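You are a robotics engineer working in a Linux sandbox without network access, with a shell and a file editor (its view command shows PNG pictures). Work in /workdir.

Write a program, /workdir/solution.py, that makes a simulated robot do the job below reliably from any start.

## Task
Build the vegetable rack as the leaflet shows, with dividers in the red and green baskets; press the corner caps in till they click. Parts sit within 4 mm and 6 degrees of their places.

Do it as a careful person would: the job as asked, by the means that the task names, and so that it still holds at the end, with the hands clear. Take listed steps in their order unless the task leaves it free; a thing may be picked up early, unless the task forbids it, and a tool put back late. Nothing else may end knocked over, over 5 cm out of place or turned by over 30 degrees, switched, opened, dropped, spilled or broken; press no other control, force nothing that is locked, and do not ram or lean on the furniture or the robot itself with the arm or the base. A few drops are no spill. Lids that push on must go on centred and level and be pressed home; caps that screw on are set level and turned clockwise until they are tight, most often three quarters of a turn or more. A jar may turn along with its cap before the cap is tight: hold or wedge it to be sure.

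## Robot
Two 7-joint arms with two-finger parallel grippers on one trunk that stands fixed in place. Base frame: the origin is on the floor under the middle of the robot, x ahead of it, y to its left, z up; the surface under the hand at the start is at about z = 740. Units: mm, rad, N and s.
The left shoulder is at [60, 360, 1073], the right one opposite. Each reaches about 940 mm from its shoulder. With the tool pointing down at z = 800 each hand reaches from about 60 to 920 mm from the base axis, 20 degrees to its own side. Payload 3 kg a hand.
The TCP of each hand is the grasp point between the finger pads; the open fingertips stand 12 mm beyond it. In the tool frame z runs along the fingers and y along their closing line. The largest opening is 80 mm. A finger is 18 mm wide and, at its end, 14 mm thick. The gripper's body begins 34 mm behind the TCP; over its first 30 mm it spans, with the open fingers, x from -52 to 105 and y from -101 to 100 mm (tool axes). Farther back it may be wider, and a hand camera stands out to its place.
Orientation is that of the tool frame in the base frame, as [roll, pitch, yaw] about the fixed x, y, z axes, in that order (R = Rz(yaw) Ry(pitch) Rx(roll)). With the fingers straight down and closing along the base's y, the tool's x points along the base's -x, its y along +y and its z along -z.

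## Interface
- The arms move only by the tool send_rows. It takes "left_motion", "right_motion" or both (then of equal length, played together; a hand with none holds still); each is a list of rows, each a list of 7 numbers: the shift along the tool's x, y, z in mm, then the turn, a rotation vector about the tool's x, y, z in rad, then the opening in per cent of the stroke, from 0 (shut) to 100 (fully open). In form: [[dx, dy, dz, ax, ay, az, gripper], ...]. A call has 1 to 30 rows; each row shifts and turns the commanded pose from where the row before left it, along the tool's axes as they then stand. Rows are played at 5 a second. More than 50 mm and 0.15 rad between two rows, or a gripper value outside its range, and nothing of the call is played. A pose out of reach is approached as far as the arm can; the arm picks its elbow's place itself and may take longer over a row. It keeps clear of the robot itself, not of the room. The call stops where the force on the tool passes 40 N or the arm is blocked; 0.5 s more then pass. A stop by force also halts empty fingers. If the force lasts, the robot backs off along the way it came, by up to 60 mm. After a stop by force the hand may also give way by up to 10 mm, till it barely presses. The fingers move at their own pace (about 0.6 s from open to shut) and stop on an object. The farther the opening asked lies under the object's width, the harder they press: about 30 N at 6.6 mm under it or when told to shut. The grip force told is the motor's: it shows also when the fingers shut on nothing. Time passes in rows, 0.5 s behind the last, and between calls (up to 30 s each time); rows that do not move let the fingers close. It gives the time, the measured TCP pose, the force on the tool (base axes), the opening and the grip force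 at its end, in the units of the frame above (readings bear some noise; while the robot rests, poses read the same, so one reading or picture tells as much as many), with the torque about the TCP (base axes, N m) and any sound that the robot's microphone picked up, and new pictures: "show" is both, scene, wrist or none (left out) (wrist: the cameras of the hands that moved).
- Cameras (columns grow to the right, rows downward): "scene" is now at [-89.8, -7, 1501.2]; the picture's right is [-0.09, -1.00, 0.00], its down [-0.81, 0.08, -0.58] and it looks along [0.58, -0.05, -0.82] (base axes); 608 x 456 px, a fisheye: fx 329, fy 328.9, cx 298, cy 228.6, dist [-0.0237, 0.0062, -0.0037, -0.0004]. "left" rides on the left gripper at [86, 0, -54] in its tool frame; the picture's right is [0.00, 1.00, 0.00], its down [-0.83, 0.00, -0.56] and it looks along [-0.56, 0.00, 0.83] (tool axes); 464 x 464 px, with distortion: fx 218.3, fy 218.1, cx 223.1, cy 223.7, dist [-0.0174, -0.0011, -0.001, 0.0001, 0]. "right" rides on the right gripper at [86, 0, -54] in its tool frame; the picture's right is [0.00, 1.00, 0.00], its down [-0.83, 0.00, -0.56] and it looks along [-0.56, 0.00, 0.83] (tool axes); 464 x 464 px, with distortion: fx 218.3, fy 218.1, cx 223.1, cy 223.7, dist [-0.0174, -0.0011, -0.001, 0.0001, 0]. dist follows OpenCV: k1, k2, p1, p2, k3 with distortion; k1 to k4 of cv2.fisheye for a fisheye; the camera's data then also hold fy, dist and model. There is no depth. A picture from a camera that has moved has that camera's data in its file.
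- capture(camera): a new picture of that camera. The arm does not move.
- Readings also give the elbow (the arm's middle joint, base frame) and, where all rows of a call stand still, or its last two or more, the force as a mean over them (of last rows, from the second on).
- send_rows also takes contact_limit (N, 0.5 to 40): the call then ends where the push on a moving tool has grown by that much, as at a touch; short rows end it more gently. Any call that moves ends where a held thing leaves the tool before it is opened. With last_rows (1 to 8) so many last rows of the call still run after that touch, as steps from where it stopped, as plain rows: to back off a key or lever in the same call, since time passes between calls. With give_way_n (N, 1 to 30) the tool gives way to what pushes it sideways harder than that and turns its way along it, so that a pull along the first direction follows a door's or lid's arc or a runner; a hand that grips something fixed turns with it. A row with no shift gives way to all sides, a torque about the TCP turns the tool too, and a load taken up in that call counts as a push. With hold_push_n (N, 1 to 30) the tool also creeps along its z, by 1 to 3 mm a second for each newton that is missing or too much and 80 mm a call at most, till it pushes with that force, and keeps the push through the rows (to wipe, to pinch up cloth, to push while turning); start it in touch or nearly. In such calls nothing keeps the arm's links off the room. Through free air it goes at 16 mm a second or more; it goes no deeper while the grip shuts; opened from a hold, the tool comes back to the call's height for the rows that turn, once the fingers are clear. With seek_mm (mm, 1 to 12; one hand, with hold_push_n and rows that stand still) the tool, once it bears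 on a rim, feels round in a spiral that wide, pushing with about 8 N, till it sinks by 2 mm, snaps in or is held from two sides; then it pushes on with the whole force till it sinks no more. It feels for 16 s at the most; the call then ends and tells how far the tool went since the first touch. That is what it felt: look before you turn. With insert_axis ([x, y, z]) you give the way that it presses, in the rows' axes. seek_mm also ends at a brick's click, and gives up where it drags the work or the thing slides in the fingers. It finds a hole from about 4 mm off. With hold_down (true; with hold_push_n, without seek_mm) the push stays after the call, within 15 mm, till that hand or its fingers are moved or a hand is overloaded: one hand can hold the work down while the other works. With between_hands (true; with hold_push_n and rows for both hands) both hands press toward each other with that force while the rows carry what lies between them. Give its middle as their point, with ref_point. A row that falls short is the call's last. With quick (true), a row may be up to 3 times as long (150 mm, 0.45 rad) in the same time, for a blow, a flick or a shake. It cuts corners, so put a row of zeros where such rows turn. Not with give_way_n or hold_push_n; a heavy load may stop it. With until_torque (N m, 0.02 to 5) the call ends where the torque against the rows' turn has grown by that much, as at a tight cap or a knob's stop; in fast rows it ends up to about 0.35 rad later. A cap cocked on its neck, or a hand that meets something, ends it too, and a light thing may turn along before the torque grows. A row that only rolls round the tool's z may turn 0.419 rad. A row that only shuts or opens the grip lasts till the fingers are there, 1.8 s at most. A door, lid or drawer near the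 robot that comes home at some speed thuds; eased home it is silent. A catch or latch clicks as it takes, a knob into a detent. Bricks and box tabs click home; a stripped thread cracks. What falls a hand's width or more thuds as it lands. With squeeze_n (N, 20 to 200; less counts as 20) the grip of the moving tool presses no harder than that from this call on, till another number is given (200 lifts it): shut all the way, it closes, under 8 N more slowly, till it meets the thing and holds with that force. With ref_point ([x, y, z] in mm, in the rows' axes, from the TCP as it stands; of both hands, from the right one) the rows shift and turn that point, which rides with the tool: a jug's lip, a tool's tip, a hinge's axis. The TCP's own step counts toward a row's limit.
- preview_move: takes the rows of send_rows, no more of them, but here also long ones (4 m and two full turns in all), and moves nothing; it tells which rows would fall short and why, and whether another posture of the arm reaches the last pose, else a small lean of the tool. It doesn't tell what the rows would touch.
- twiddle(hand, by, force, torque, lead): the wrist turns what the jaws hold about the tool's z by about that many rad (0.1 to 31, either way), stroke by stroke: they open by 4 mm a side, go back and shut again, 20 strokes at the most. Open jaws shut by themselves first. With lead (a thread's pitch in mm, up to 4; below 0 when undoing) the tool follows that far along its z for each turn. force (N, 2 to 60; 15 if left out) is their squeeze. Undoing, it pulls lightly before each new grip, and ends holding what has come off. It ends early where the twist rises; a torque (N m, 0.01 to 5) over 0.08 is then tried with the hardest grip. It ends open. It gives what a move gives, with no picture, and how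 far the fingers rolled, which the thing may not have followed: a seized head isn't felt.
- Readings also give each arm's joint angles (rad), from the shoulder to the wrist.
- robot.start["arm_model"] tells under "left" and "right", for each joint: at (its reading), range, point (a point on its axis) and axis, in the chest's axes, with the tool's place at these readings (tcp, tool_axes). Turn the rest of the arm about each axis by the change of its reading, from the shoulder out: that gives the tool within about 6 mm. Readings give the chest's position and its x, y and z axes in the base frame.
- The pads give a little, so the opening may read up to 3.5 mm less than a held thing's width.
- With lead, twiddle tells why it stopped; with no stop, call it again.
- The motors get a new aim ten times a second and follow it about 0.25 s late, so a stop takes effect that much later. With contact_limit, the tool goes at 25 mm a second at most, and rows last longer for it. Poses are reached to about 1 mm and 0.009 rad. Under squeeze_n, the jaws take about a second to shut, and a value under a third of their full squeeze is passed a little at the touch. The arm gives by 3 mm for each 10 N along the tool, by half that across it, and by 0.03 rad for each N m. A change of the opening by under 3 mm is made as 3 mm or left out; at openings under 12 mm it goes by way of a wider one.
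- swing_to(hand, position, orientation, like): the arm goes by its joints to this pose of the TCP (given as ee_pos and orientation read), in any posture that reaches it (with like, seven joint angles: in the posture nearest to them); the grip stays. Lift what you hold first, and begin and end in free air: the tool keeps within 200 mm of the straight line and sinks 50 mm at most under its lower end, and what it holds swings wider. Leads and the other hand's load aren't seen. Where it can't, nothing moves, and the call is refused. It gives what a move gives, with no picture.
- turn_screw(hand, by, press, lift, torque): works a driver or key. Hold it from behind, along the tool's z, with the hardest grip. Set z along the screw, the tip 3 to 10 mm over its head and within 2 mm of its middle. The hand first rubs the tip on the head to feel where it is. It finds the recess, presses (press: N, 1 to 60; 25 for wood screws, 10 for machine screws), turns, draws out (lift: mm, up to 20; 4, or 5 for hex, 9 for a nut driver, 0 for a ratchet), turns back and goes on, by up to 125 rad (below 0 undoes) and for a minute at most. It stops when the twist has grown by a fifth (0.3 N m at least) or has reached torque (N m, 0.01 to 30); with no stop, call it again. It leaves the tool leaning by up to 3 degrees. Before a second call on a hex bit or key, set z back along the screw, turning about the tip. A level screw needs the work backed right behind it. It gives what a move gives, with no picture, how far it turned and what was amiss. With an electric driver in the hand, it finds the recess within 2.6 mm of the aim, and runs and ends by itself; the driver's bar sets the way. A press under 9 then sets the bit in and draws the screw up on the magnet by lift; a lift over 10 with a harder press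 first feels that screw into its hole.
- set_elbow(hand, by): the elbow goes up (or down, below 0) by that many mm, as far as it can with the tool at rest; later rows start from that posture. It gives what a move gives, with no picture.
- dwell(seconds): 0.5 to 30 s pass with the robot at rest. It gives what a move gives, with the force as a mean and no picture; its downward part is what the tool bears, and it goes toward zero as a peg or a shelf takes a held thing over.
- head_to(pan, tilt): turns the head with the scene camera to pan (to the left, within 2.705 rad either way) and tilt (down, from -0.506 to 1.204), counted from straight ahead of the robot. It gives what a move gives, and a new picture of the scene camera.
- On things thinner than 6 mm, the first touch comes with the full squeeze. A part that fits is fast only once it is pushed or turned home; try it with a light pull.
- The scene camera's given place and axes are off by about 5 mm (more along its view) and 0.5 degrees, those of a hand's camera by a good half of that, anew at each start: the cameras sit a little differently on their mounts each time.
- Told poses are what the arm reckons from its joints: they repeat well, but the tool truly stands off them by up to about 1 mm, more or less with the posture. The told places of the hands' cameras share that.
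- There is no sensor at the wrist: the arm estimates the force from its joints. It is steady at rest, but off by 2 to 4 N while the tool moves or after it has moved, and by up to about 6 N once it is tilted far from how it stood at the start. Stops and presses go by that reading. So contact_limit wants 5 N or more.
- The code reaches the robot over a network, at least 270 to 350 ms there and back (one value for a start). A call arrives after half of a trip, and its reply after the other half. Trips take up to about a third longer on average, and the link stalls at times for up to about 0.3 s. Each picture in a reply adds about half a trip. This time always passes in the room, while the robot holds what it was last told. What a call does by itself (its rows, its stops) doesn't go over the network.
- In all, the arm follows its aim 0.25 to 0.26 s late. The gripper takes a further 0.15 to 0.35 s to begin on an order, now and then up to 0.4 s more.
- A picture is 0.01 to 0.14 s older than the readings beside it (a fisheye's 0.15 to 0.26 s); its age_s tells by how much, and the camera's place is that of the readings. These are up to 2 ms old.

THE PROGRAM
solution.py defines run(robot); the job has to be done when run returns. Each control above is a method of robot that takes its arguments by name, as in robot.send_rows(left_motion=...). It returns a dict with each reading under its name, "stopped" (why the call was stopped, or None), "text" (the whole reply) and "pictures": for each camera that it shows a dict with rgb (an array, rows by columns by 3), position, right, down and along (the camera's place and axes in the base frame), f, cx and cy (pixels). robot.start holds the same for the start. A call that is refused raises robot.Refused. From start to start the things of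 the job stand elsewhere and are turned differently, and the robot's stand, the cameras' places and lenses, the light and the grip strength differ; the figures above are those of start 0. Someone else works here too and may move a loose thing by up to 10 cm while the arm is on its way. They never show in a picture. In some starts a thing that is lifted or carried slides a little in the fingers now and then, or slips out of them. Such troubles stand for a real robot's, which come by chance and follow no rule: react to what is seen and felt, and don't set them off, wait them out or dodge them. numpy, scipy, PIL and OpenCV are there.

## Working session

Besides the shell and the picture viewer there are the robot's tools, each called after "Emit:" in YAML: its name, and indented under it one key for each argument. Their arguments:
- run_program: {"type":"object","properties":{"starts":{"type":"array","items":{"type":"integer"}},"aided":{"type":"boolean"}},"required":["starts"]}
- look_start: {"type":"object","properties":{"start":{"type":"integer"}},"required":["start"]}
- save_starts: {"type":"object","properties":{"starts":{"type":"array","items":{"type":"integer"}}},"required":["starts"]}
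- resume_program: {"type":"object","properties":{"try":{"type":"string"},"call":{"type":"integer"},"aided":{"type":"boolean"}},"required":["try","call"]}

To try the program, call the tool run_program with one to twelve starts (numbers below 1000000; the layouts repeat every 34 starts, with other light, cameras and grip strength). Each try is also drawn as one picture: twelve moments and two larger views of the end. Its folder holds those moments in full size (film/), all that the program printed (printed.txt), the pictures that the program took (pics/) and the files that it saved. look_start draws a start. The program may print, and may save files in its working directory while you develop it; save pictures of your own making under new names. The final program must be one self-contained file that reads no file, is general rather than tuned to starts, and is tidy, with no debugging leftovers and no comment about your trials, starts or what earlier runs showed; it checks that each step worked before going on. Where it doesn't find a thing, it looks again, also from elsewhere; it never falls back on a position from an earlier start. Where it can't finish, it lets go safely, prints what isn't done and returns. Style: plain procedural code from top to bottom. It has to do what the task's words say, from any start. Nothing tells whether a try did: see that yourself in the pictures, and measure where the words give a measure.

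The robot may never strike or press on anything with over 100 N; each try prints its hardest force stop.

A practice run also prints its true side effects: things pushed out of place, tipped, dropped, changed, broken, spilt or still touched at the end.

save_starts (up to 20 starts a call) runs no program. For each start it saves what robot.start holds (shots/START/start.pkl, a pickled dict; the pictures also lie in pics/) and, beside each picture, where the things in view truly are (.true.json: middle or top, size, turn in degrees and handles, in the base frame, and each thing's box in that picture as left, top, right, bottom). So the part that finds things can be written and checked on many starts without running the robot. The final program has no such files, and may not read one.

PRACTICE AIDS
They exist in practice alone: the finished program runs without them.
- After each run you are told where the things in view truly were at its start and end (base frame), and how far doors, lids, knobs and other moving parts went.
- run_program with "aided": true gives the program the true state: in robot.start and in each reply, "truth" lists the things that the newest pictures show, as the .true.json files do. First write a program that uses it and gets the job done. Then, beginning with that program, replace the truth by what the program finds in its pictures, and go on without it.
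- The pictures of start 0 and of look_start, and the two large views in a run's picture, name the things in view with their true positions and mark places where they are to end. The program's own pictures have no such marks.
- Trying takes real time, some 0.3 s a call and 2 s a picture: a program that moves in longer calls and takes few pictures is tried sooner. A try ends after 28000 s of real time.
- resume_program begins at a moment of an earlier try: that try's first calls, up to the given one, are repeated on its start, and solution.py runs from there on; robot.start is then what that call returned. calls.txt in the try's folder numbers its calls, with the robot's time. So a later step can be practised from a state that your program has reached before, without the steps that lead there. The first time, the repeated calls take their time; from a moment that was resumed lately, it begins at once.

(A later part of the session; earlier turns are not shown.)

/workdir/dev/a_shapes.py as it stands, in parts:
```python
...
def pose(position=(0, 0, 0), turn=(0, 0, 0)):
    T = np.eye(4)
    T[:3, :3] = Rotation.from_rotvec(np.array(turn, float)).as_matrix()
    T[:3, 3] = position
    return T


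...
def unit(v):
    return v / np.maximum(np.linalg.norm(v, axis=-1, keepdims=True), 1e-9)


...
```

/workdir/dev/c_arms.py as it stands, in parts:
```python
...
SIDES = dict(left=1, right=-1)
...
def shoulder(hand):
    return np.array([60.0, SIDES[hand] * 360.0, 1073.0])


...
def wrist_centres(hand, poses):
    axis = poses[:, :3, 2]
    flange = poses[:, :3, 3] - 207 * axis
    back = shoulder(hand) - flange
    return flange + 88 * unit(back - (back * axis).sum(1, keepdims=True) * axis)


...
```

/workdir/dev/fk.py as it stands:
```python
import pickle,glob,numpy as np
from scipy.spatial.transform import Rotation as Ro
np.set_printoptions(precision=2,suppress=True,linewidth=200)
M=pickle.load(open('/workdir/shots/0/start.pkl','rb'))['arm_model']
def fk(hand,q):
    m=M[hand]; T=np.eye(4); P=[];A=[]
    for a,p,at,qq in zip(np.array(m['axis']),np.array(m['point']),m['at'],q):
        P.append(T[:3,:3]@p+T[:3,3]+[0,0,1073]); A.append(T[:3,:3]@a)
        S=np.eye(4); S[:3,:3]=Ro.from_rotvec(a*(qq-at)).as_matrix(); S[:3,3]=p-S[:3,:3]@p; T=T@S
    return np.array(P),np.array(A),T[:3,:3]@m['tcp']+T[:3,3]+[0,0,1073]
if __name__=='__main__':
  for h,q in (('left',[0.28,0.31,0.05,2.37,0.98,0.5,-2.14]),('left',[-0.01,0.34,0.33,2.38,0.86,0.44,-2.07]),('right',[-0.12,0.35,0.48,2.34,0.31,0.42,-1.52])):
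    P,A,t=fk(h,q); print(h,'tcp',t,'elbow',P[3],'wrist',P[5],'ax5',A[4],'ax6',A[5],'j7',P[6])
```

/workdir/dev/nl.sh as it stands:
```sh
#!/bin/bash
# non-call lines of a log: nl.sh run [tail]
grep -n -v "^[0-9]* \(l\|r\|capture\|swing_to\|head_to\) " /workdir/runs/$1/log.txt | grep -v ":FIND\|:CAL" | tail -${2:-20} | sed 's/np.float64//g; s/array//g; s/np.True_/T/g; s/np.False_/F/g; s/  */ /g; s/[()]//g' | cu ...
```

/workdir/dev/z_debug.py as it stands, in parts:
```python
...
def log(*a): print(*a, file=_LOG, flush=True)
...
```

```bash
cd /workdir/dev; cat > t56.py <<'E'
import re,glob,numpy as np,pickle
from fk import fk
exec(open('a_shapes.py').read()); exec(open('b_vision.py').read()); exec(open('c_arms.py').read())
D={'left':[],'right':[]}
for f in sorted(glob.glob('/workdir/runs/02[458]_*/log.txt')):
    for l in open(f):
        m=re.match(r'\d+ ([lr]) \d+ \d* t [\d.]+ (\[.*?\]) (\[.*?\]) F .* q \[(.*?)\]',l)
        if m:
            h='left' if m[1]=='l' else 'right'
            T=pose(eval(m[2])); T[:3,:3]=Rotation.from_euler('xyz',eval(m[3])).as_matrix()
            q=[float(x) for x in m[4].split()]
            P,A,t=fk(h,q); D[h].append((T,q,P,A))
pickle.dump(D,open('fkdata.pkl','wb'))
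for h in D:
    T=np.array([d[0] for d in D[h]]); P=np.array([d[2] for d in D[h]]); A=np.array([d[3] for d in D[h]])
    W=P[:,5]; e=np.linalg.norm(wrist_centres(h,T)-W,axis=1)
    back=unit(shoulder(h)-W); up=unit(Z-back*back[:,2:]); E=P[:,3]-W
    sw=np.arctan2((E*np.cross(back,up)).sum(1),(E*up).sum(1))*SIDES[h]
    print(h,len(T),'wrist err',np.percentile(e,[50,90,99,100]),'swivel',np.percentile(sw,[0,1,10,50,90,99,100]))
    low=T[:,2,3]<860
    print('  low: wrist err',np.percentile(e[low],[50,90,99,100]),'swivel',np.percentile(sw[low],[0,1,10,50,90,99,100]))
E
python3 t56.py; ./nl.sh 028_start224 40 220; ./nl.sh 028_start214 75 220
```

```text
left 2847 wrist err [ 15.29  37.83  77.14 139.44] swivel [-0.97 -0.79 -0.25  0.08  0.35  0.65  3.06]
  low: wrist err [ 25.46  51.5  121.89 139.44] swivel [-0.97 -0.85 -0.21  0.12  0.38  0.67  0.89]
right 2698 wrist err [ 16.61  39.44  66.31 108.56] swivel [-1.04 -0.68 -0.27  0.12  0.42  0.72  1.34]
  low: wrist err [ 25.72  47.75  71.52 108.56] swivel [-0.76 -0.61 -0.11  0.14  0.38  0.54  0.71]
342:PREVIEW 12
343:PLAN cap right 19.7 [307.15 337.11 750.71] [ 513.34 122.76 1030. ] [-1.9 -0.6 -0.2 -0.23 0.1 -0.44] [-0.87 0. 16.72]
344:PREVIEW 12
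345:PREVIEW 12
346:PLAN cap right 19.9 [307.15 337.11 750.71] [ 629.34 122.73 1030.01] [ 1.24 -0.03 -0.01 -1.65 -1.05 -0.08] [-1.73 0. 15.78]
347:PREVIEW 12
348:PREVIEW 12
349:PLAN cap right 23.6 [307.15 337.11 750.71] [ 513.34 122.76 1030. ] [-1.9 0.11 0.04 0.82 -0.88 -0.82] [-1.86 0. 14.74]
353:PRE cap 0.81 [-1.02 1.11 -0.2 ] | err [-0.19 0.24 0.22] tilt 62/62
358:HELD cap 0.84 [ 0.6 -0.59 -0.1 ] [ 0. -0.1 -0. ] | err [-0.01 -0.96 0.24] tilt 6/1
359:RACK green 0.74 [-0.45 -0.53 -0.59] 0.003 | err [-0.15 -0.81 -0.58] tilt 0/0
362:DOWN cap False True 1.9
364:PUSH 0.2 1
368:HOME cap 0.84 [ 0.03 0.25 -0.26] [ 0. -0. -0.] | err [ 0.65 -0.67 -0.76] tilt 0/0
369:PLAN cap left 3.9 [365.55 234.83 767.5 ] [ 628.62 122.34 1030.01] [-1.18 0.14 0.06 -0.39 0.06 0.14] [-0.15 -0.26 15.21]
375:PRE cap 0.86 [ 0.23 -0.78 -0.09] | err [-146.22 111.05 -263.09] tilt 0/0
380:HELD cap 0.85 [-0.5 0.36 -0.81] [-0. 0.02 0. ] | err [116.22 -0.88 59.11] tilt 1/0
381:RACK green 0.89 [0.79 0.04 0.15] -0.0 | err [ 1.65 -0.75 0.15] tilt 0/0
384:DOWN cap False True 0.4
386:PUSH 0.2 2
390:HOME cap 0.87 [-0.12 0.07 -1.05] [ 0. -0. -0.] | err [117.33 -0.72 -1.54] tilt 0/0
391:PLAN cap left 4.8 [ 349.42 -343.18 763.77] [ 513.87 -83.87 1030. ] [-0.39 0. 0. -0.27 0. 0. ] [ 0. 0. 14.]
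394:PRE cap 0.87 [-0.39 -0.43 -0.02] | err [-162.98 -466.62 -266.75] tilt 0/0
399:HELD cap 0.93 [ 0.07 -0.18 0.19] [-0. 0.02 -0. ] | err [ 0.56 -205.97 57.21] tilt 1/0
400:RACK green 0.91 [-0.6 0.72 0.31] -0.002 | err [ 0.06 -1.03 0.31] tilt 0/0
403:DOWN cap False True 0.1
405:PUSH -0.2 3
409:HOME cap 0.89 [-0.19 -0.66 -0.14] [ 0. -0. -0.] | err [ 1.25 -206.72 -0.63] tilt 0/0
410:PLAN cap left 5.7 [334.63 284.62 764.12] [ 629.08 -83.01 1030. ] [-0.26 0.08 0.29 -1.69 0.3 -0.04] [ 0.51 -0.3 16.12]
413:PRE cap -0.01 [-0.05 -0.13 -0. ] | err [-177.41 161.5 -266.38] tilt 0/0
414:HITCH the cap wasn't seen where it had been
422:NOTE rack 0.81 [ 0.01 -0.26 0.07] | err [ 0.05 -0.29 0.08] tilt 0/0
429:NOTE search cap [334.63 284.62 752. ] [0.43, [271.41, 153.22, 858.32], 0.88, F, 0.39, [271.59, 150.89, 857.39], -0.28, F, 0.37, [271.87, 150.49, 851.87], 0.86, F]
436:NOTE search cap [381.07 309.72 752. ] [0.29, [364.82, 308.96, 751.16], 0.47, T, 0.27, [276.37, 246.65, 752.49], 0.0, T, 0.22, [345.69, 224.24, 762.26], -0.75, T]
443:NOTE search cap [591.07 309.72 752. ] [0.5, [743.78, 217.37, 763.66], 0.1, T, 0.48, [741.44, 358.57, 802.04], -0.85, T, 0.47, [736.65, 360.47, 806.15], -0.94, T]
450:NOTE search cap [381.07 19.72 752. ] [0.35, [272.33, 166.55, 752.42], -0.0, T, 0.35, [526.77, -3.77, 800.37], -0.13, T, 0.34, [519.6 , 4.47, 814.06], 0.77, T]
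457:NOTE search cap [591.07 19.72 929. ] [0.45, [740.05, 133.16, 813.34], -0.5, F, 0.37, [627.06, 70.5 , 995.06], 0.47, T, 0.35, [438.86, 40.04, 872.6 ], -0.23, F]
465:NOTE search cap [ 381.07 -270.28 752. ] [0.43, [ 278.09, -435.38, 776.46], 0.0, F, 0.38, [ 275.08, -437.59, 752.45], -0.0, T, 0.29, [ 269.37, -435.65, 798.85], -0.68, F]
472:NOTE search cap [ 591.07 -270.28 752. ] [0.23, [ 515.38, -143.22, 868.21], 0.24, F, 0.19, [ 528.61, -150.18, 881.67], -0.38, F, 0.17, [ 599.03, -118.38, 845.08], 0.94, F]
474:cpu 236.625317507 real 952.263503074646
184:PLAN post right 5.4 [ 383.38 -145.63 800.02] [462.13 -33.61 840. ] [-0.46 -0. 0. -0.37 0. 0. ] [ 0. 0. 19.]
187:PRE post 0.77 [0.84 0.63 0.05] | err [-0.78 0. 0.07] tilt 0/0
192:HELD post 0.85 [0.26 0.32 0.13] [-0. 0.01 0. ] | err [-0.55 0.77 0.16] tilt 0/0
193:RACK red 0.86 [-0.28 -0.08 -0.19] -0.006 
196:DOWN post False True -0.4
200:HOME post 0.88 [-0.57 0.06 -0.17] [-0. 0. -0.] | err [-0.38 -0.26 -0.17] tilt 0/0
201:PLAN post right 5.8 [314.14 -80.26 800.1 ] [577.19 -33.8 840. ] [-0.48 -0. 0. -0.48 0. 0. ] [ 0. 0. 19.]
204:PRE post 0.82 [0.04 0.04 0.02] | err [-0.82 -0.23 0.12] tilt 0/0
208:HITCH the right arm stopped: stopped in row 4 right hand: the held thing left the tool; the commanded pose is now the measured one
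218:NOTE rack 0.74 [0.24 0.17 0.14] 
226:NOTE search post [325.9 -75.81 752. ] [0.73, [295.09, -73.92, 802.61], -0.87, T, 0.72, [295.06, -73.83, 802.57], -0.87, T, 0.71, [294.98, -73.56, 802.26], 0.88, T]
227:NOTE found post 0.73 [295.09 -73.92 802.61] -0.87 | err [-0.91 -0.92 0.61] tilt 30/29
228:PLAN post right 8.3 [295.09 -73.92 802.61] [577.79 -33.43 840. ] [-1.77 -0.2 -0.1 -0.22 0.07 -0.29] [ 0. 0. -19.]
231:PRE post 0.81 [-0.29 0.36 -0.05] | err [-1.21 -0.55 0.57] tilt 30/29
235:HITCH the right arm stopped: stopped in row 4 right hand: the held thing left the tool; the commanded pose is now the measured one
245:NOTE rack 0.72 [-0.05 -0.09 0.16] 
253:NOTE search post [307.87 -67.71 752. ] [0.85, [287.22, -97.26, 762.83], -0.0, T, 0.81, [287.45, -97.49, 762.37], 0.0, T, 0.81, [287.46, -97.48, 762.35], 0.01, T]
254:NOTE found post 0.85 [287.22 -97.26 762.83] -0.0 | err [-1.78 -0.26 -0.17] tilt 90/90
255:PLAN post right 28.9 [287.22 -97.26 762.83] [577.77 -33.5 840. ] [-1.42 -0.51 0.08 -2.06 0.93 0.5 ] [-5.2 0. 42.99]
258:PRE post 0.91 [0.6 0.23 0.02] | err [-1.18 -0.03 -0.15] tilt 90/90
262:NOTE missed 10.87063777103678 31.2
263:HITCH the post wasn't gripped
272:NOTE rack 0.73 [-0.05 0.11 0.26] 
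280:NOTE search post [287.82 -97.03 752. ] [0.84, [287.77, -97.58, 762.9 ], 0.0, T, 0.81, [287.84, -97.68, 762.74], -0.01, T, 0.81, [287.84, -97.66, 762.72], -0.01, T]
281:NOTE found post 0.84 [287.77 -97.58 762.9 ] 0.0 | err [-1.23 -0.58 -0.1 ] tilt 90/90
282:PLAN post left 52.1 [287.77 -97.58 762.9 ] [577.78 -33.36 840. ] [-2.75 0.2 -0.48 -1.98 -0.97 0.41] [-5.2 0. 42.99]
287:PRE post 0.88 [1.09 0.08 0.09] | err [-0.14 -0.5 -0.01] tilt 90/90
291:NOTE missed 11.933348144924448 30.7
292:HITCH the post wasn't gripped
300:NOTE rack 0.72 [-0.02 -0.16 0.29] 
309:NOTE search post [288.86 -97.5 752. ] [0.85, [287.73, -97.48, 762.77], 0.0, T, 0.81, [287.84, -97.54, 762.61], -0.01, T, 0.81, [287.85, -97.54, 762.57], -0.01, T]
310:NOTE found post 0.85 [287.73 -97.48 762.77] 0.0 | err [-1.27 -0.48 -0.23] tilt 90/90
311:PLAN post right 58.1 [287.73 -97.48 762.77] [577.78 -33.51 840. ] [ 1.73 -0.51 0.08 -1. -0.88 0.57] [-5.2 0. 42.99]
314:PRE post 0.82 [-0.28 0.38 -0.02] | err [-1.55 -0.1 -0.24] tilt 90/90
318:NOTE missed 9.818898241985162 31.2
319:HITCH the post wasn't gripped
328:NOTE rack 0.74 [0.04 0.09 0.21] 
336:NOTE search post [287.45 -97.1 752. ] [0.84, [287.43, -97.37, 762.83], 0.0, T, 0.8, [287.59, -97.33, 762.25], 0.0, T, 0.8, [287.59, -97.33, 762.2 ], 0.0, T]
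337:NOTE found post 0.84 [287.43 -97.37 762.83] 0.0 | err [-1.57 -0.37 -0.17] tilt 90/90
338:PLAN post right 48.1 [287.43 -97.37 762.83] [577.82 -33.41 840. ] [-1.47 -0.52 0.05 -2.06 0.93 0.5 ] [-5.2 0. 22.99]
341:PRE post 0.92 [ 0.64 0.32 -0.05] | err [-0.93 -0.06 -0.22] tilt 90/90
345:NOTE missed 16.946975807719934 31.5
346:HITCH the post wasn't gripped
355:NOTE rack 0.72 [ 0.1 -0.05 0.15] 
363:NOTE search post [288.07 -97.06 752. ] [0.85, [287.68, -97.41, 762.89], 0.0, T, 0.81, [287.81, -97.5 , 762.63], -0.01, T, 0.81, [287.77, -97.49, 762.66], -0.01, T]
364:NOTE found post 0.85 [287.68 -97.41 762.89] 0.0 | err [-1.32 -0.41 -0.11] tilt 90/90
365:PLAN post left 51.4 [287.68 -97.41 762.89] [577.96 -33.44 840. ] [-2.76 0.19 -0.48 -1.97 -0.97 0.41] [-5.2 0. 22.99]
370:PRE post 0.86 [ 1.09 -0.15 0.08] | err [-0.23 -0.56 -0.04] tilt 90/90
374:NOTE missed 16.734298495567856 31.5
375:HITCH the post wasn't gripped
384:NOTE rack 0.73 [-0.05 0.13 0.17] 
392:NOTE search post [288.77 -97.56 752. ] [0.85, [287.53, -97.05, 762.87], -0.0, T, 0.81, [287.87, -97.32, 762.41], -0.01, T, 0.8, [287.82, -97.26, 762.41], -0.0, T]
393:NOTE found post 0.85 [287.53 -97.05 762.87] -0.0 | err [-1.47 -0.05 -0.13] tilt 90/90
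394:PLAN post left 38.3 [287.53 -97.05 762.87] [577.87 -33.34 840. ] [ 0.4 0.2 -0.48 -1.18 0.97 0.4 ] [-5.2 0. 42.99]
398:PRE post 0.76 [0.68 0.24 0.17] | err [-0.79 0.19 0.04] tilt 90/90
402:NOTE missed 11.586123286235743 31.7
403:HITCH the post wasn't gripped
411:NOTE rack 0.71 [ 0.08 -0.04 0.27] 
420:NOTE search post [288.21 -96.81 752. ] [0.84, [287.71, -97.39, 762.85], 0.0, T, 0.81, [287.79, -97.52, 762.62], -0.01, T, 0.81, [287.78, -97.53, 762.64], -0.01, T]
421:NOTE found post 0.84 [287.71 -97.39 762.85] 0.0 | err [-1.29 -0.39 -0.15] tilt 90/90
422:PLAN post right 54.7 [287.71 -97.39 762.85] [577.87 -33.43 840. ] [ 1.66 -0.22 0.02 1.34 1.31 0.32] [-8.29 0. 21.86]
425:PRE post 0.87 [-0.51 0.21 -0.04] | err [-1.8 -0.19 -0.2 ] tilt 90/90
429:NOTE missed 5.35578259963802 31.2
430:HITCH the post wasn't gripped
439:NOTE rack 0.71 [-0.03 -0. 0.2 ] 
447:NOTE search post [287.2 -97.19 752. ] [0.84, [287.48, -97.38, 762.91], 0.0, T, 0.81, [287.63, -97.56, 762.65], -0.02, T, 0.79, [287.63, -97.56, 762.68], -0.02, T]
448:NOTE found post 0.84 [287.48 -97.38 762.91] 0.0 | err [-1.52 -0.38 -0.09] tilt 90/90
449:PLAN post right 55.8 [287.48 -97.38 762.91] [577.85 -33.42 840. ] [-1.48 -0.22 0.02 -2.07 1.19 0.64] [-8.29 0. 21.86]
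452:PRE post 0.82 [ 0.32 0.23 -0.19] | err [-1.2 -0.15 -0.28] tilt 90/90
456:NOTE missed 5.349255192696022 30.7
457:HITCH the post wasn't gripped
466:NOTE rack 0.73 [-0.15 -0.11 0.31] 
474:NOTE search post [287.8 -97.15 752. ] [0.84, [287.81, -97.49, 762.84], 0.0, T, 0.81, [287.89, -97.57, 762.51], -0.01, T, 0.8, [287.89, -97.58, 762.59], -0.01, T]
475:NOTE found post 0.84 [287.81 -97.49 762.84] 0.0 | err [-1.19 -0.49 -0.16] tilt 90/90
477:cpu 210.620968119 real 868.7901196479797
```

View /workdir/runs/028_start224/film.png

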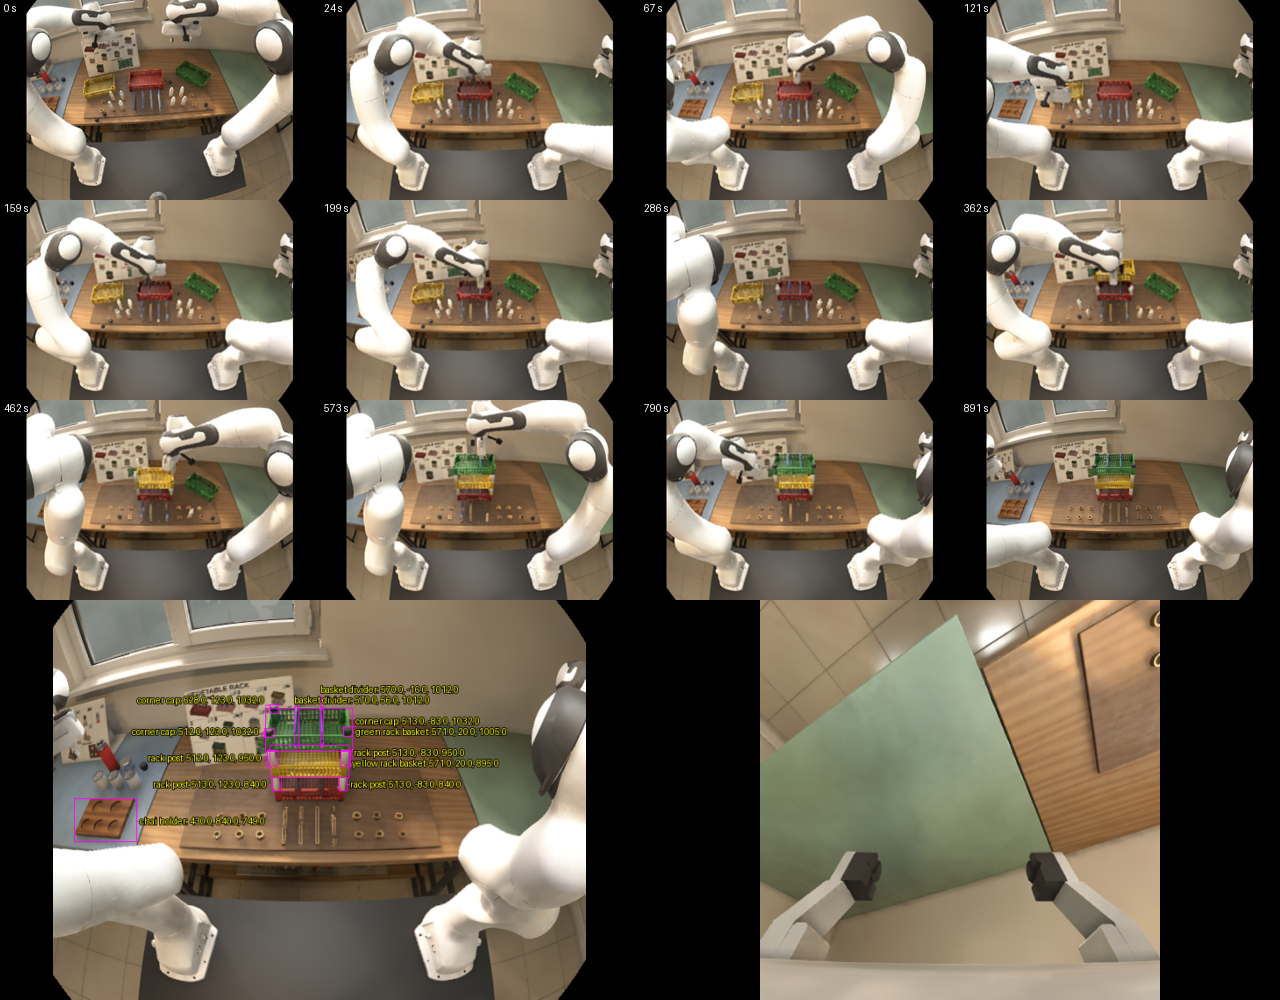

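```bash
cd /workdir/dev; grep -n "thud\|leant" ../runs/028_start224/log.txt | cut -c1-300; sed -n 325,358p ../runs/028_start224/log.txt | cut -c1-230; cat t34.py; grep -n "FIND\|NOTE found" ../runs/028_start224/log.txt | grep cap
```

```text
239 l 17 8 t 603.2 [571.9, 55.4, 1019.7] [3.142, 0.009, 3.141] F [0.1, 0.5, 1.8] w 3.5 q [-1.4  -0.75  1.7   1.91  0.8   1.23  0.02] stopped in row 17 (left hand): the force on the tool changed by as much as was asked; the command
DOWN divider False True 0.7
240 l 1  t 604.7 [571.9, 55.4, 1019.8] [3.142, 0.011, 3.141] F [0.2, 0.8, 1.0] w 24.5 q [-1.4  -0.75  1.7   1.91  0.8   1.23  0.02]
241 l 2  t 606.0 [571.6, 55.5, 1069.8] [3.142, 0.011, 3.141] F [-1.6, 1.3, -2.2] w 24.5 q [-1.36 -0.71  1.62  1.85  0.74  1.32  0.06]
242 l 13  t 609.5 [571.4, 55.2, 1086.7] [3.135, -0.004, 1.567] F [0.0, 0.9, -1.8] w 79.8 q [-1.43 -0.41  1.82  1.85  0.42  1.21 -1.32]
243 capture left taken
HOME divider 0.98 [-0.58 -1.02 -0.25] [ 0. -0. -0.] | err [ 0.74  0.02 -0.25] tilt 0/0
PLAN cap right 10.6 [307.15 337.11 750.71] [ 513.34  122.76 1030.  ] [-1.9  -0.45 -0.15  0.03 -0.02 -0.6 ] [-1.13  0.   16.99]
244 l 23  t 616.8 [328.2, 669.9, 1149.9] [3.138, -0.003, -2.636] F [0.0, -1.7, -2.0] w 79.8 q [-1.75 -0.66  0.72  2.32  0.42  1.37 -0.73]
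245 swing_to 
PREVIEW 12
PREVIEW 12
PLAN cap right 13.0 [307.15 337.11 750.71] [ 629.34  122.73 1030.01] [ 1.24 -0.31 -0.11 -1.65 -0.75 -0.06] [-1.36  0.   16.92]
PREVIEW 12
PREVIEW 12
PLAN cap right 16.7 [307.15 337.11 750.71] [ 513.28  -83.24 1030.  ] [-1.9  -0.17 -0.06 -1.29  0.86 -0.25] [-1.57  0.   16.51]
PREVIEW 12
PREVIEW 12
PLAN cap right 19.7 [307.15 337.11 750.71] [ 513.34  122.76 1030.  ] [-1.9  -0.6  -0.2  -0.23  0.1  -0.44] [-0.87  0.   16.72]
PREVIEW 12
PREVIEW 12
PLAN cap right 19.9 [307.15 337.11 750.71] [ 629.34  122.73 1030.01] [ 1.24 -0.03 -0.01 -1.65 -1.05 -0.08] [-1.73  0.   15.78]
PREVIEW 12
PREVIEW 12
PLAN cap right 23.6 [307.15 337.11 750.71] [ 513.34  122.76 1030.  ] [-1.9   0.11  0.04  0.82 -0.88 -0.82] [-1.86  0.   14.74]
258 r 30  t 636.1 [610.7, -94.2, 1066.8] [3.1, 0.065, -1.373] F [-0.6, -0.1, 0.9] w 36.6 q [ 0.09  0.22  0.37  1.8  -0.01  1.16 -1.31]
259 r 23  t 641.6 [294.8, 337.6, 794.9] [-3.142, 0.117, 0.003] F [0.5, 1.1, 1.3] w 36.6 q [ 0.83  1.07  0.56  1.27 -0.46  0.98 -1.72]
260 capture right taken
PRE cap 0.81 [-1.02  1.11 -0.2 ] | err [-0.19  0.24  0.22] tilt 62/62
261 r 8 9 t 644.8 [294.0, 338.9, 759.0] [-3.14, 0.124, -0.011] F [1.5, 1.2, 1.2] w 36.6 q [ 0.85  1.14  0.55  1.23 -0.47  0.94 -1.71]
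262 r 1  t 646.2 [294.0, 338.6, 758.9] [-3.14, 0.122, -0.011] F [0.1, 1.0, 0.2] w 23.5 q [ 0.85  1.14  0.54  1.24 -0.47  0.94 -1.71]
263 r 30  t 653.1 [511.6, 122.7, 1103.0] [-3.127, 1.199, -3.124] F [2.7, 3.3, -0.4] w 23.5 q [ 1.18  0.15 -0.21  2.04 -1.56  0.85  2.07]
264 capture right taken
HELD cap 0.84 [ 0.6  -0.59 -0.1 ] [ 0.  -0.1 -0. ] | err [-0.01 -0.96  0.24] tilt 6/1
from tp import *
import sys
ims=[]
for a in sys.argv[2:]:
    run,line,*k=a.split(':'); run='/workdir/runs/'+run; R=records(run); L=open(run+'/log.txt').read().split('\n')
    ns=[int(l.split()[0]) for l in L[:int(line)] if ' capture ' in l]
    for j in (k or ['1']):
        r=[r for r in R if r['n']==ns[-int(j)]][0]; ims.append(np.array(Image.open(r['file']+'.png').convert('RGB')))
sheet(ims,int(sys.argv[1]))
53:FIND cap 0.85 [ 548.06 -141.99  763.93] 1.0 True
54:FIND cap 0.82 [307.38 337.19 750.87] 0.47 True
55:FIND cap 0.78 [334.63 284.62 764.12] 1.0 True
56:FIND cap 0.75 [ 349.42 -343.18  763.77] 1.0 True
57:FIND cap 0.39 [ 560.31 -156.13  750.86] 0.47 True
73:NOTE found cap 0.82 [307.15 337.11 750.71] 0.47 | err [ 0.83 -0.89  0.42] tilt 62/62
```

```bash
cd /workdir/dev; python3 t34.py 3 028_start224:353 028_start224:358 028_start224:375 028_start224:413 028_start224:429:1:2; sed -n 358,375p ../runs/028_start224/log.txt | cut -c1-200; ls ../runs/028_start224/film; cat ../runs/028_start224/printed.txt | tail
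```

```text
HELD cap 0.84 [ 0.6  -0.59 -0.1 ] [ 0.  -0.1 -0. ] | err [-0.01 -0.96  0.24] tilt 6/1
RACK green 0.74 [-0.45 -0.53 -0.59] 0.003 | err [-0.15 -0.81 -0.58] tilt 0/0
265 r 3  t 655.5 [512.3, 122.6, 1069.6] [3.136, 1.105, 3.131] F [1.9, 2.7, 0.9] w 23.5 q [ 1.15  0.2  -0.2   2.04 -1.48  0.79  2.05]
266 r 9 8 t 658.1 [512.7, 123.3, 1047.2] [3.135, 1.099, 3.139] F [1.8, 2.0, 2.4] w 23.5 q [ 1.85  0.38 -1.    2.05 -1.32  0.56  2.06] stopped in row 9 (right hand): the force on the tool changed by as
DOWN cap False True 1.9
267 r 4 18 t 659.9 [512.3, 123.5, 1045.5] [3.117, 1.108, 3.122] F [0.4, 2.6, -0.6] w 23.5 q [ 1.93  0.43 -1.1   2.06 -1.28  0.51  2.07] heard: snap stopped in row 4 (right hand): the force on the tool
PUSH 0.2 1
268 r 1  t 661.4 [512.2, 122.9, 1045.5] [3.126, 1.103, 3.129] F [2.4, 3.7, -0.9] w 37.5 q [ 1.93  0.43 -1.09  2.06 -1.27  0.51  2.06]
269 r 2  t 662.6 [512.7, 123.4, 1095.3] [3.129, 1.101, 3.135] F [1.4, 2.8, -0.1] w 37.5 q [ 1.97  0.31 -1.11  2.04 -1.25  0.59  1.94]
270 capture right taken
HOME cap 0.84 [ 0.03  0.25 -0.26] [ 0. -0. -0.] | err [ 0.65 -0.67 -0.76] tilt 0/0
PLAN cap left 3.9 [365.55 234.83 767.5 ] [ 628.62  122.34 1030.01] [-1.18  0.14  0.06 -0.39  0.06  0.14] [-0.15 -0.26 15.21]
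271 r 30  t 671.3 [391.1, -639.8, 1147.0] [-3.054, 0.049, 2.688] F [-0.1, 1.0, -0.1] w 37.5 q [ 0.77 -1.09 -0.97  2.25 -0.93  1.67  0.51]
272 r 3  t 672.9 [329.7, -670.1, 1152.0] [-3.14, 0.004, 2.643] F [0.5, -0.5, -0.4] w 37.5 q [ 0.65 -1.2  -0.95  2.25 -0.89  1.76  0.44]
273 swing_to 
276 l 19  t 681.9 [365.1, 234.0, 817.8] [3.138, -0.15, 1.571] F [1.3, 1.2, 0.4] w 36.9 q [-0.18  0.04  0.53  2.87 -0.52  0.33 -0.72]
277 capture left taken
PRE cap 0.86 [ 0.23 -0.78 -0.09] | err [-146.22  111.05 -263.09] tilt 0/0
00_0s.png
01_24s.png
02_67s.png
03_121s.png
04_159s.png
05_199s.png
06_286s.png
07_362s.png
08_462s.png
09_573s.png
10_790s.png
11_891s.png
Stopped, as a cap can't be found. Not done: caps on the green basket.
```

View /workdir/v/a.png

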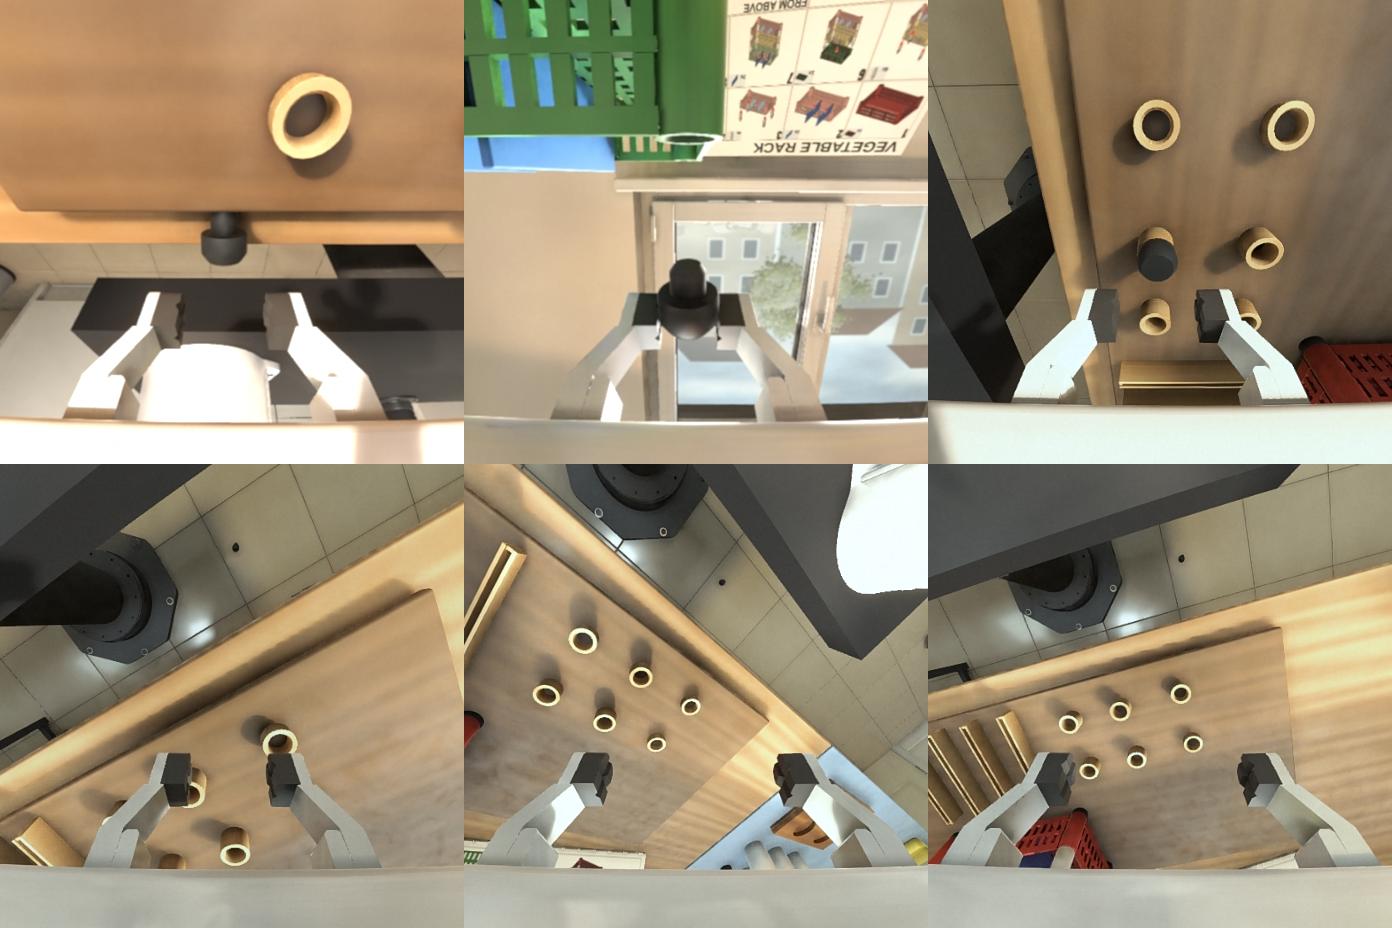

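```bash
cd /workdir/dev; grep -n "PLAN\|NOTE" ../runs/028_start224/log.txt | head -32 | cut -c1-170; python3 - <<'E'
from PIL import Image
import glob
fs=sorted(glob.glob('/workdir/runs/028_start224/film/*.png'))[2:11]
W=Image.new('RGB',(3*480,3*330))
for i,f in enumerate(fs):
    im=Image.open(f).crop((160,190,320,300)).resize((480,330),Image.LANCZOS); W.paste(im,(i%3*480,i//3*330))
W.save('/workdir/v/a.png'); print(fs)
E
```

```text
65:NOTE search cap [307.38 337.19 752.  ] [(np.float64(0.83), array([307.13, 337.4 , 750.78]), np.float64(0.47), np.True_), (np.float64(0.74), array([307.14, 337.49, 750.
72:NOTE search cap [307.13 337.4  750.78] [(np.float64(0.82), array([307.15, 337.11, 750.71]), np.float64(0.47), np.True_), (np.float64(0.73), array([307.22, 337.19, 750.
73:NOTE found cap 0.82 [307.15 337.11 750.71] 0.47 | err [ 0.83 -0.89  0.42] tilt 62/62
74:PLAN divider left 4.7 [400.12  44.8  780.1 ] [569.79  56.39 792.  ] [ 0.75 -0.   -0.    0.54  0.    0.  ] [0. 0. 7.]
92:PLAN divider left 5.4 [400.09  -4.61 780.14] [570.37 -16.52 792.  ] [0.82 0.   0.   0.64 0.   0.  ] [0. 0. 7.]
110:PLAN post left -33.3 [365.55 234.83 800.07] [628.5  122.91 840.01] [-0.4   0.06  0.14 -0.39  0.06  0.14] [ 0.  0. 19.]
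127:PLAN cap left -10.1 [ 548.06 -141.99  763.93] [365.55 234.83 767.5 ] [-0.51  0.07  0.13 -0.4   0.06  0.14] [ 0.08 -0.29 15.21]
141:PLAN post left 4.1 [435.29 169.84 800.09] [512.04 122.1  840.  ] [-0.32 -0.    0.   -0.3   0.   -0.  ] [ 0.  0. 19.]
158:PLAN post right 4.9 [ 435.22 -130.18  800.06] [512.24 -83.41 840.  ] [-0.5  -0.   -0.   -0.49  0.   -0.  ] [ 0.  0. 19.]
176:PLAN post right 4.9 [ 434.94 -195.07  800.09] [628.35 -83.05 840.  ] [-0.37  0.    0.   -0.33  0.   -0.  ] [ 0.  0. 19.]
193:PLAN yellow left 4.4 [554.19 349.67 802.45] [570.01  19.65 920.  ] [-1.39 -0.   -0.   -0.92  0.    0.  ] [  0.   66.2 -24. ]
210:PLAN post left 4.7 [435.36 234.92 800.18] [512.19 122.74 950.  ] [-0.46  0.    0.   -0.3   0.   -0.  ] [ 0.  0. 19.]
227:PLAN post left 5.5 [365.43 169.87 800.06] [629.67 122.3  950.01] [-0.49 -0.    0.   -0.39  0.   -0.  ] [ 0.  0. 19.]
244:PLAN post right 5.8 [ 364.74 -130.07  800.04] [513.05 -83.46 950.  ] [-0.4  0.  -0.  -0.5  0.  -0. ] [ 0.  0. 19.]
262:PLAN post right 5.6 [ 364.94 -195.01  799.96] [628.97 -83.3  950.  ] [-0.29  0.   -0.   -0.34  0.   -0.  ] [ 0.  0. 19.]
279:PLAN green right 4.1 [ 611.22 -318.87  801.48] [ 570.55   19.25 1030.  ] [-0.84  0.   -0.   -0.99  0.   -0.  ] [ -0.  -66.2 -24. ]
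295:PLAN divider right 4.9 [400.1  -54.8  780.12] [ 570.62  -17.05 1012.  ] [ 0.73 -0.   -0.    0.59  0.   -0.  ] [0. 0. 7.]
313:PLAN divider left 6.3 [400.54  95.1  780.03] [ 570.31   55.66 1012.  ] [ 0.66 -0.    0.    0.54  0.    0.  ] [0. 0. 7.]
332:PLAN cap right 10.6 [307.15 337.11 750.71] [ 513.34  122.76 1030.  ] [-1.9  -0.45 -0.15  0.03 -0.02 -0.6 ] [-1.13  0.   16.99]
337:PLAN cap right 13.0 [307.15 337.11 750.71] [ 629.34  122.73 1030.01] [ 1.24 -0.31 -0.11 -1.65 -0.75 -0.06] [-1.36  0.   16.92]
340:PLAN cap right 16.7 [307.15 337.11 750.71] [ 513.28  -83.24 1030.  ] [-1.9  -0.17 -0.06 -1.29  0.86 -0.25] [-1.57  0.   16.51]
343:PLAN cap right 19.7 [307.15 337.11 750.71] [ 513.34  122.76 1030.  ] [-1.9  -0.6  -0.2  -0.23  0.1  -0.44] [-0.87  0.   16.72]
346:PLAN cap right 19.9 [307.15 337.11 750.71] [ 629.34  122.73 1030.01] [ 1.24 -0.03 -0.01 -1.65 -1.05 -0.08] [-1.73  0.   15.78]
349:PLAN cap right 23.6 [307.15 337.11 750.71] [ 513.34  122.76 1030.  ] [-1.9   0.11  0.04  0.82 -0.88 -0.82] [-1.86  0.   14.74]
369:PLAN cap left 3.9 [365.55 234.83 767.5 ] [ 628.62  122.34 1030.01] [-1.18  0.14  0.06 -0.39  0.06  0.14] [-0.15 -0.26 15.21]
391:PLAN cap left 4.8 [ 349.42 -343.18  763.77] [ 513.87  -83.87 1030.  ] [-0.39  0.    0.   -0.27  0.    0.  ] [ 0.  0. 14.]
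410:PLAN cap left 5.7 [334.63 284.62 764.12] [ 629.08  -83.01 1030.  ] [-0.26  0.08  0.29 -1.69  0.3  -0.04] [ 0.51 -0.3  16.12]
422:NOTE rack 0.81 [ 0.01 -0.26  0.07] | err [ 0.05 -0.29  0.08] tilt 0/0
429:NOTE search cap [334.63 284.62 752.  ] [(np.float64(0.43), array([271.41, 153.22, 858.32]), np.float64(0.88), np.False_), (np.float64(0.39), array([271.59, 150.89, 85
436:NOTE search cap [381.07 309.72 752.  ] [(np.float64(0.29), array([364.82, 308.96, 751.16]), np.float64(0.47), np.True_), (np.float64(0.27), array([276.37, 246.65, 752
443:NOTE search cap [591.07 309.72 752.  ] [(np.float64(0.5), array([743.78, 217.37, 763.66]), np.float64(0.1), np.True_), (np.float64(0.48), array([741.44, 358.57, 802.0
450:NOTE search cap [381.07  19.72 752.  ] [(np.float64(0.35), array([272.33, 166.55, 752.42]), np.float64(-0.0), np.True_), (np.float64(0.35), array([526.77,  -3.77, 800
['/workdir/runs/028_start224/film/02_67s.png', '/workdir/runs/028_start224/film/03_121s.png', '/workdir/runs/028_start224/film/04_159s.png', '/workdir/runs/028_start224/film/05_199s.png', '/workdir/runs/028_start224/film/06_286s.png', '/workdir/runs/028_start224/film/07_362s.png', '/workdir/runs/028_start224/film/08_462s.png', '/workdir/runs/028_start224/film/09_573s.png', '/workdir/runs/028_start224/film/10_790s.png']
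```

View /workdir/v/a.png

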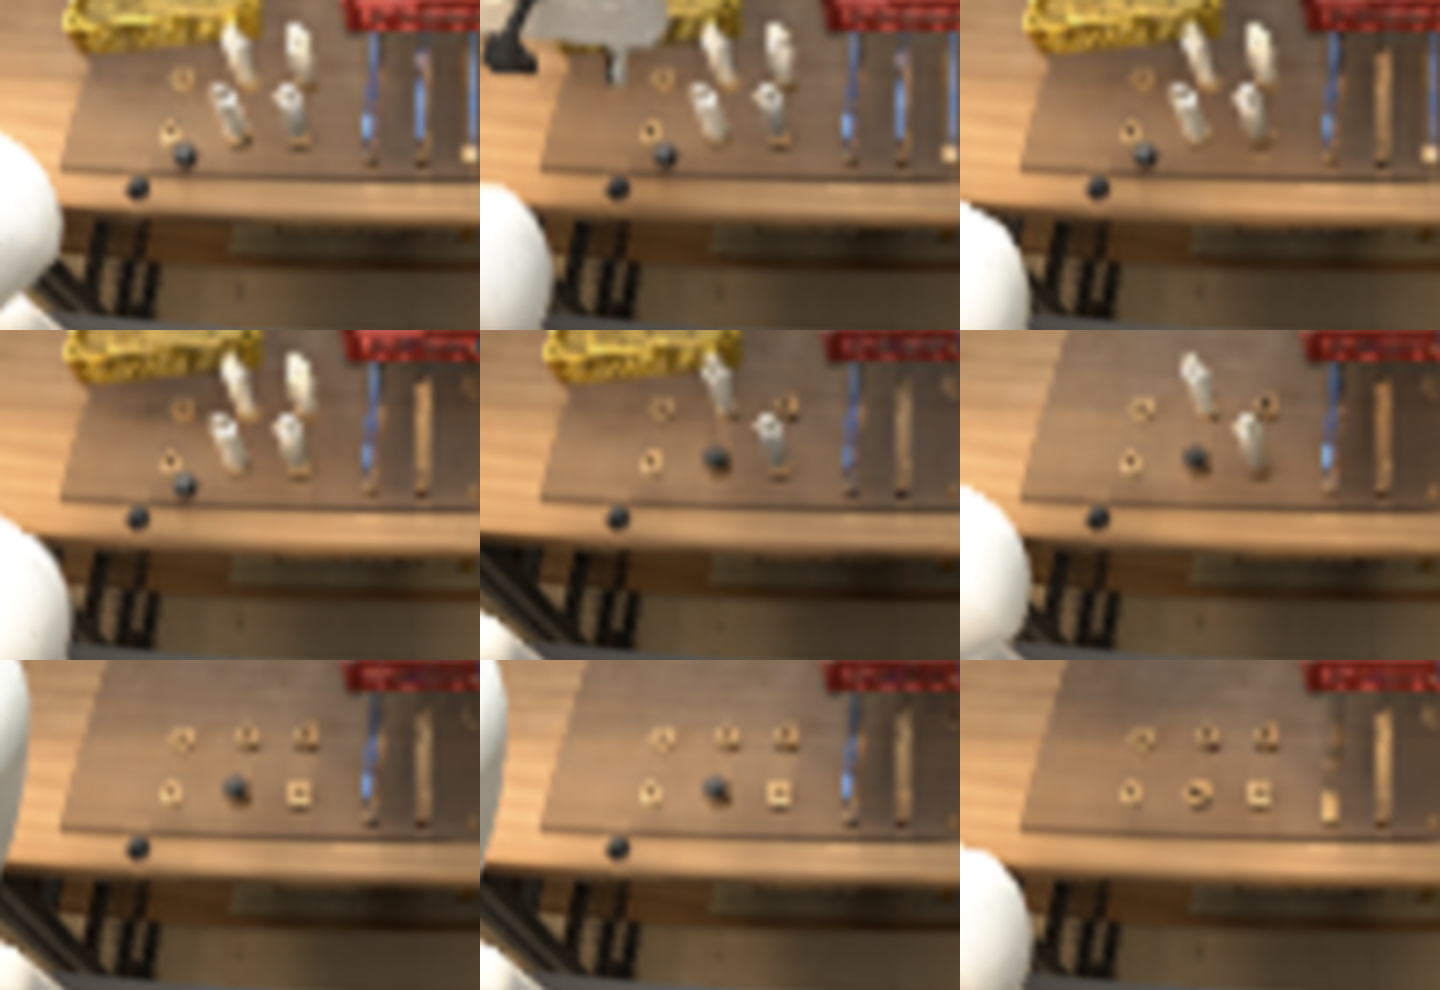

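```bash
cd /workdir/dev; sed -n 108,146p ../runs/028_start224/log.txt | cut -c1-215; python3 t34.py 3 028_start224:114 028_start224:141:3:2:1 028_start224:145 028_start224:96
```

```text
69 capture left taken
HOME divider 0.99 [-0.08 -0.3  -0.58] [ 0. -0. -0.] | err [ 0.39 -0.68 -0.58] tilt 0/0
PLAN post left -33.3 [365.55 234.83 800.07] [628.5  122.91 840.01] [-0.4   0.06  0.14 -0.39  0.06  0.14] [ 0.  0. 19.]
72 l 11  t 209.1 [364.3, 233.8, 873.5] [-3.138, -0.148, 2.36] F [1.0, 0.9, -0.8] w 43.7 q [-0.46 -0.28  0.96  2.85  0.32  0.62 -0.59]
73 capture left taken
PRE post 0.81 [-0.26 -0.27  0.  ] | err [ 0.29 -0.44  0.08] tilt 0/0
74 l 11 9 t 212.7 [366.3, 234.2, 819.4] [3.138, -0.157, 2.351] F [1.3, 1.1, -0.1] w 43.7 q [-0.79  0.1   1.12  2.83 -0.38  0.44 -0.09]
75 l 1  t 214.7 [366.3, 234.4, 819.4] [3.138, -0.156, 2.351] F [0.8, -0.4, 1.0] w 21.2 q [-0.79  0.1   1.12  2.83 -0.38  0.44 -0.1 ]
76 l 11  t 218.0 [629.2, 124.3, 924.8] [-3.142, -0.149, 2.355] F [-0.6, 2.6, -0.3] w 21.2 q [-0.33  0.62  0.85  1.8  -0.56  1.13 -0.03]
77 capture left taken
HELD post 0.88 [ 0.91 -1.08  1.52] [0. 0. 0.] | err [ 0.66 -0.67 -0.57] tilt 0/0
RACK red 0.95 [-0.29 -0.74 -0.51] 0.002 
78 l 3  t 220.4 [629.1, 121.7, 889.4] [3.14, -0.148, 2.363] F [-0.1, 1.0, 0.6] w 21.2 q [-0.3   0.68  0.82  1.8  -0.61  1.08  0.01]
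79 l 10 8 t 223.3 [629.7, 121.6, 859.3] [3.14, -0.148, 2.363] F [1.9, 0.2, 0.6] w 21.2 q [-0.27  0.73  0.78  1.8  -0.65  1.03  0.03] stopped in row 10 (left hand): the force on the tool changed by as much as was ask
DOWN post False True -1.1
80 l 1  t 224.7 [630.0, 123.0, 859.3] [-3.142, -0.148, 2.354] F [1.9, 0.7, -1.4] w 44.2 q [-0.28  0.73  0.78  1.8  -0.65  1.03  0.02]
81 l 2  t 226.0 [630.0, 123.4, 908.5] [3.141, -0.147, 2.356] F [1.9, 0.6, -1.3] w 44.2 q [-0.31  0.64  0.83  1.8  -0.58  1.1  -0.02]
82 capture left taken
HOME post 0.92 [0.7  0.69 0.07] [ 0.  0. -0.] | err [-0.26 -0.05  0.07] tilt 0/0
PLAN cap left -10.1 [ 548.06 -141.99  763.93] [365.55 234.83 767.5 ] [-0.51  0.07  0.13 -0.4   0.06  0.14] [ 0.08 -0.29 15.21]
85 l 12  t 233.6 [548.6, -143.1, 814.7] [-3.141, -0.148, 1.838] F [-0.5, 0.3, -1.2] w 37.2 q [ 0.28  1.05  0.77  1.36 -0.8   1.19 -0.11]
86 capture left taken
PRE cap 0.78 [-0.24 -0.39 -0.03] | err [ 213.82 -427.38    0.4 ] tilt 0/0
87 l 8 9 t 236.7 [547.4, -142.6, 779.8] [-3.142, -0.148, 1.829] F [0.2, 0.0, -1.1] w 37.2 q [ 0.3   1.11  0.73  1.35 -0.82  1.14 -0.11]
88 l 1  t 238.1 [547.4, -142.6, 780.0] [-3.142, -0.147, 1.829] F [0.2, 0.0, -1.1] w 23.4 q [ 0.3   1.11  0.74  1.35 -0.82  1.14 -0.11]
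89 l 17  t 242.8 [365.3, 234.7, 842.2] [-3.142, -0.153, 2.36] F [0.9, 1.4, 0.0] w 23.1 q [-0.8  -0.17  1.29  2.85  0.25  0.5  -0.53]
90 capture left taken
HELD cap 0.87 [-0.38 -0.49  0.6 ] [-0.    0.03 -0.  ] | err [ 30.95 -50.64  62.83] tilt 2/0
91 l 3  t 244.9 [366.2, 235.5, 807.6] [-3.14, -0.12, 2.358] F [-0.3, 0.7, 1.0] w 23.1 q [-1.55 -0.19  2.08  2.84  0.4   0.35 -0.64]
92 l 9 8 t 247.4 [366.2, 235.1, 784.3] [3.142, -0.124, 2.349] F [0.1, -0.6, 0.3] w 23.1 q [-1.76 -0.29  2.35  2.81  0.63  0.31 -0.81] stopped in row 8 (left hand): the force on the tool changed by as much as was ask
DOWN cap False True 0.9
93 l 1  t 248.7 [366.1, 235.1, 784.3] [3.142, -0.124, 2.349] F [0.2, -0.9, 0.6] w 37.1 q [-1.76 -0.29  2.35  2.81  0.63  0.31 -0.81]
94 l 2  t 250.1 [365.6, 236.1, 834.1] [3.138, -0.124, 2.355] F [0.4, 1.9, -0.4] w 37.1 q [-0.98 -0.23  1.52  2.85  0.44  0.46 -0.68]
PLAN post left 4.1 [435.29 169.84 800.09] [512.04 122.1  840.  ] [-0.32 -0.    0.   -0.3   0.   -0.  ] [ 0.  0. 19.]
97 l 6  t 257.8 [435.4, 168.8, 874.3] [-3.14, -0.002, 2.353] F [-1.2, 1.7, -2.0] w 44.1 q [-1.18 -0.17  1.72  2.65  0.37  0.5  -0.58]
98 capture left taken
PRE post 0.86 [ 0.05 -0.15  0.04] | err [ 0.34 -0.31  0.13] tilt 0/0
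99 l 12 9 t 261.7 [435.2, 170.1, 818.3] [-3.14, -0.002, 2.353] F [1.1, 0.0, -1.0] w 44.1 q [-1.63 -0.35  2.23  2.6   0.74  0.42 -0.85]
100 l 1  t 263.7 [435.2, 170.0, 818.5] [-3.14, -0.002, 2.353] F [1.2, 0.2, -1.3] w 21.2 q [-1.63 -0.35  2.23  2.6   0.74  0.42 -0.85]
```

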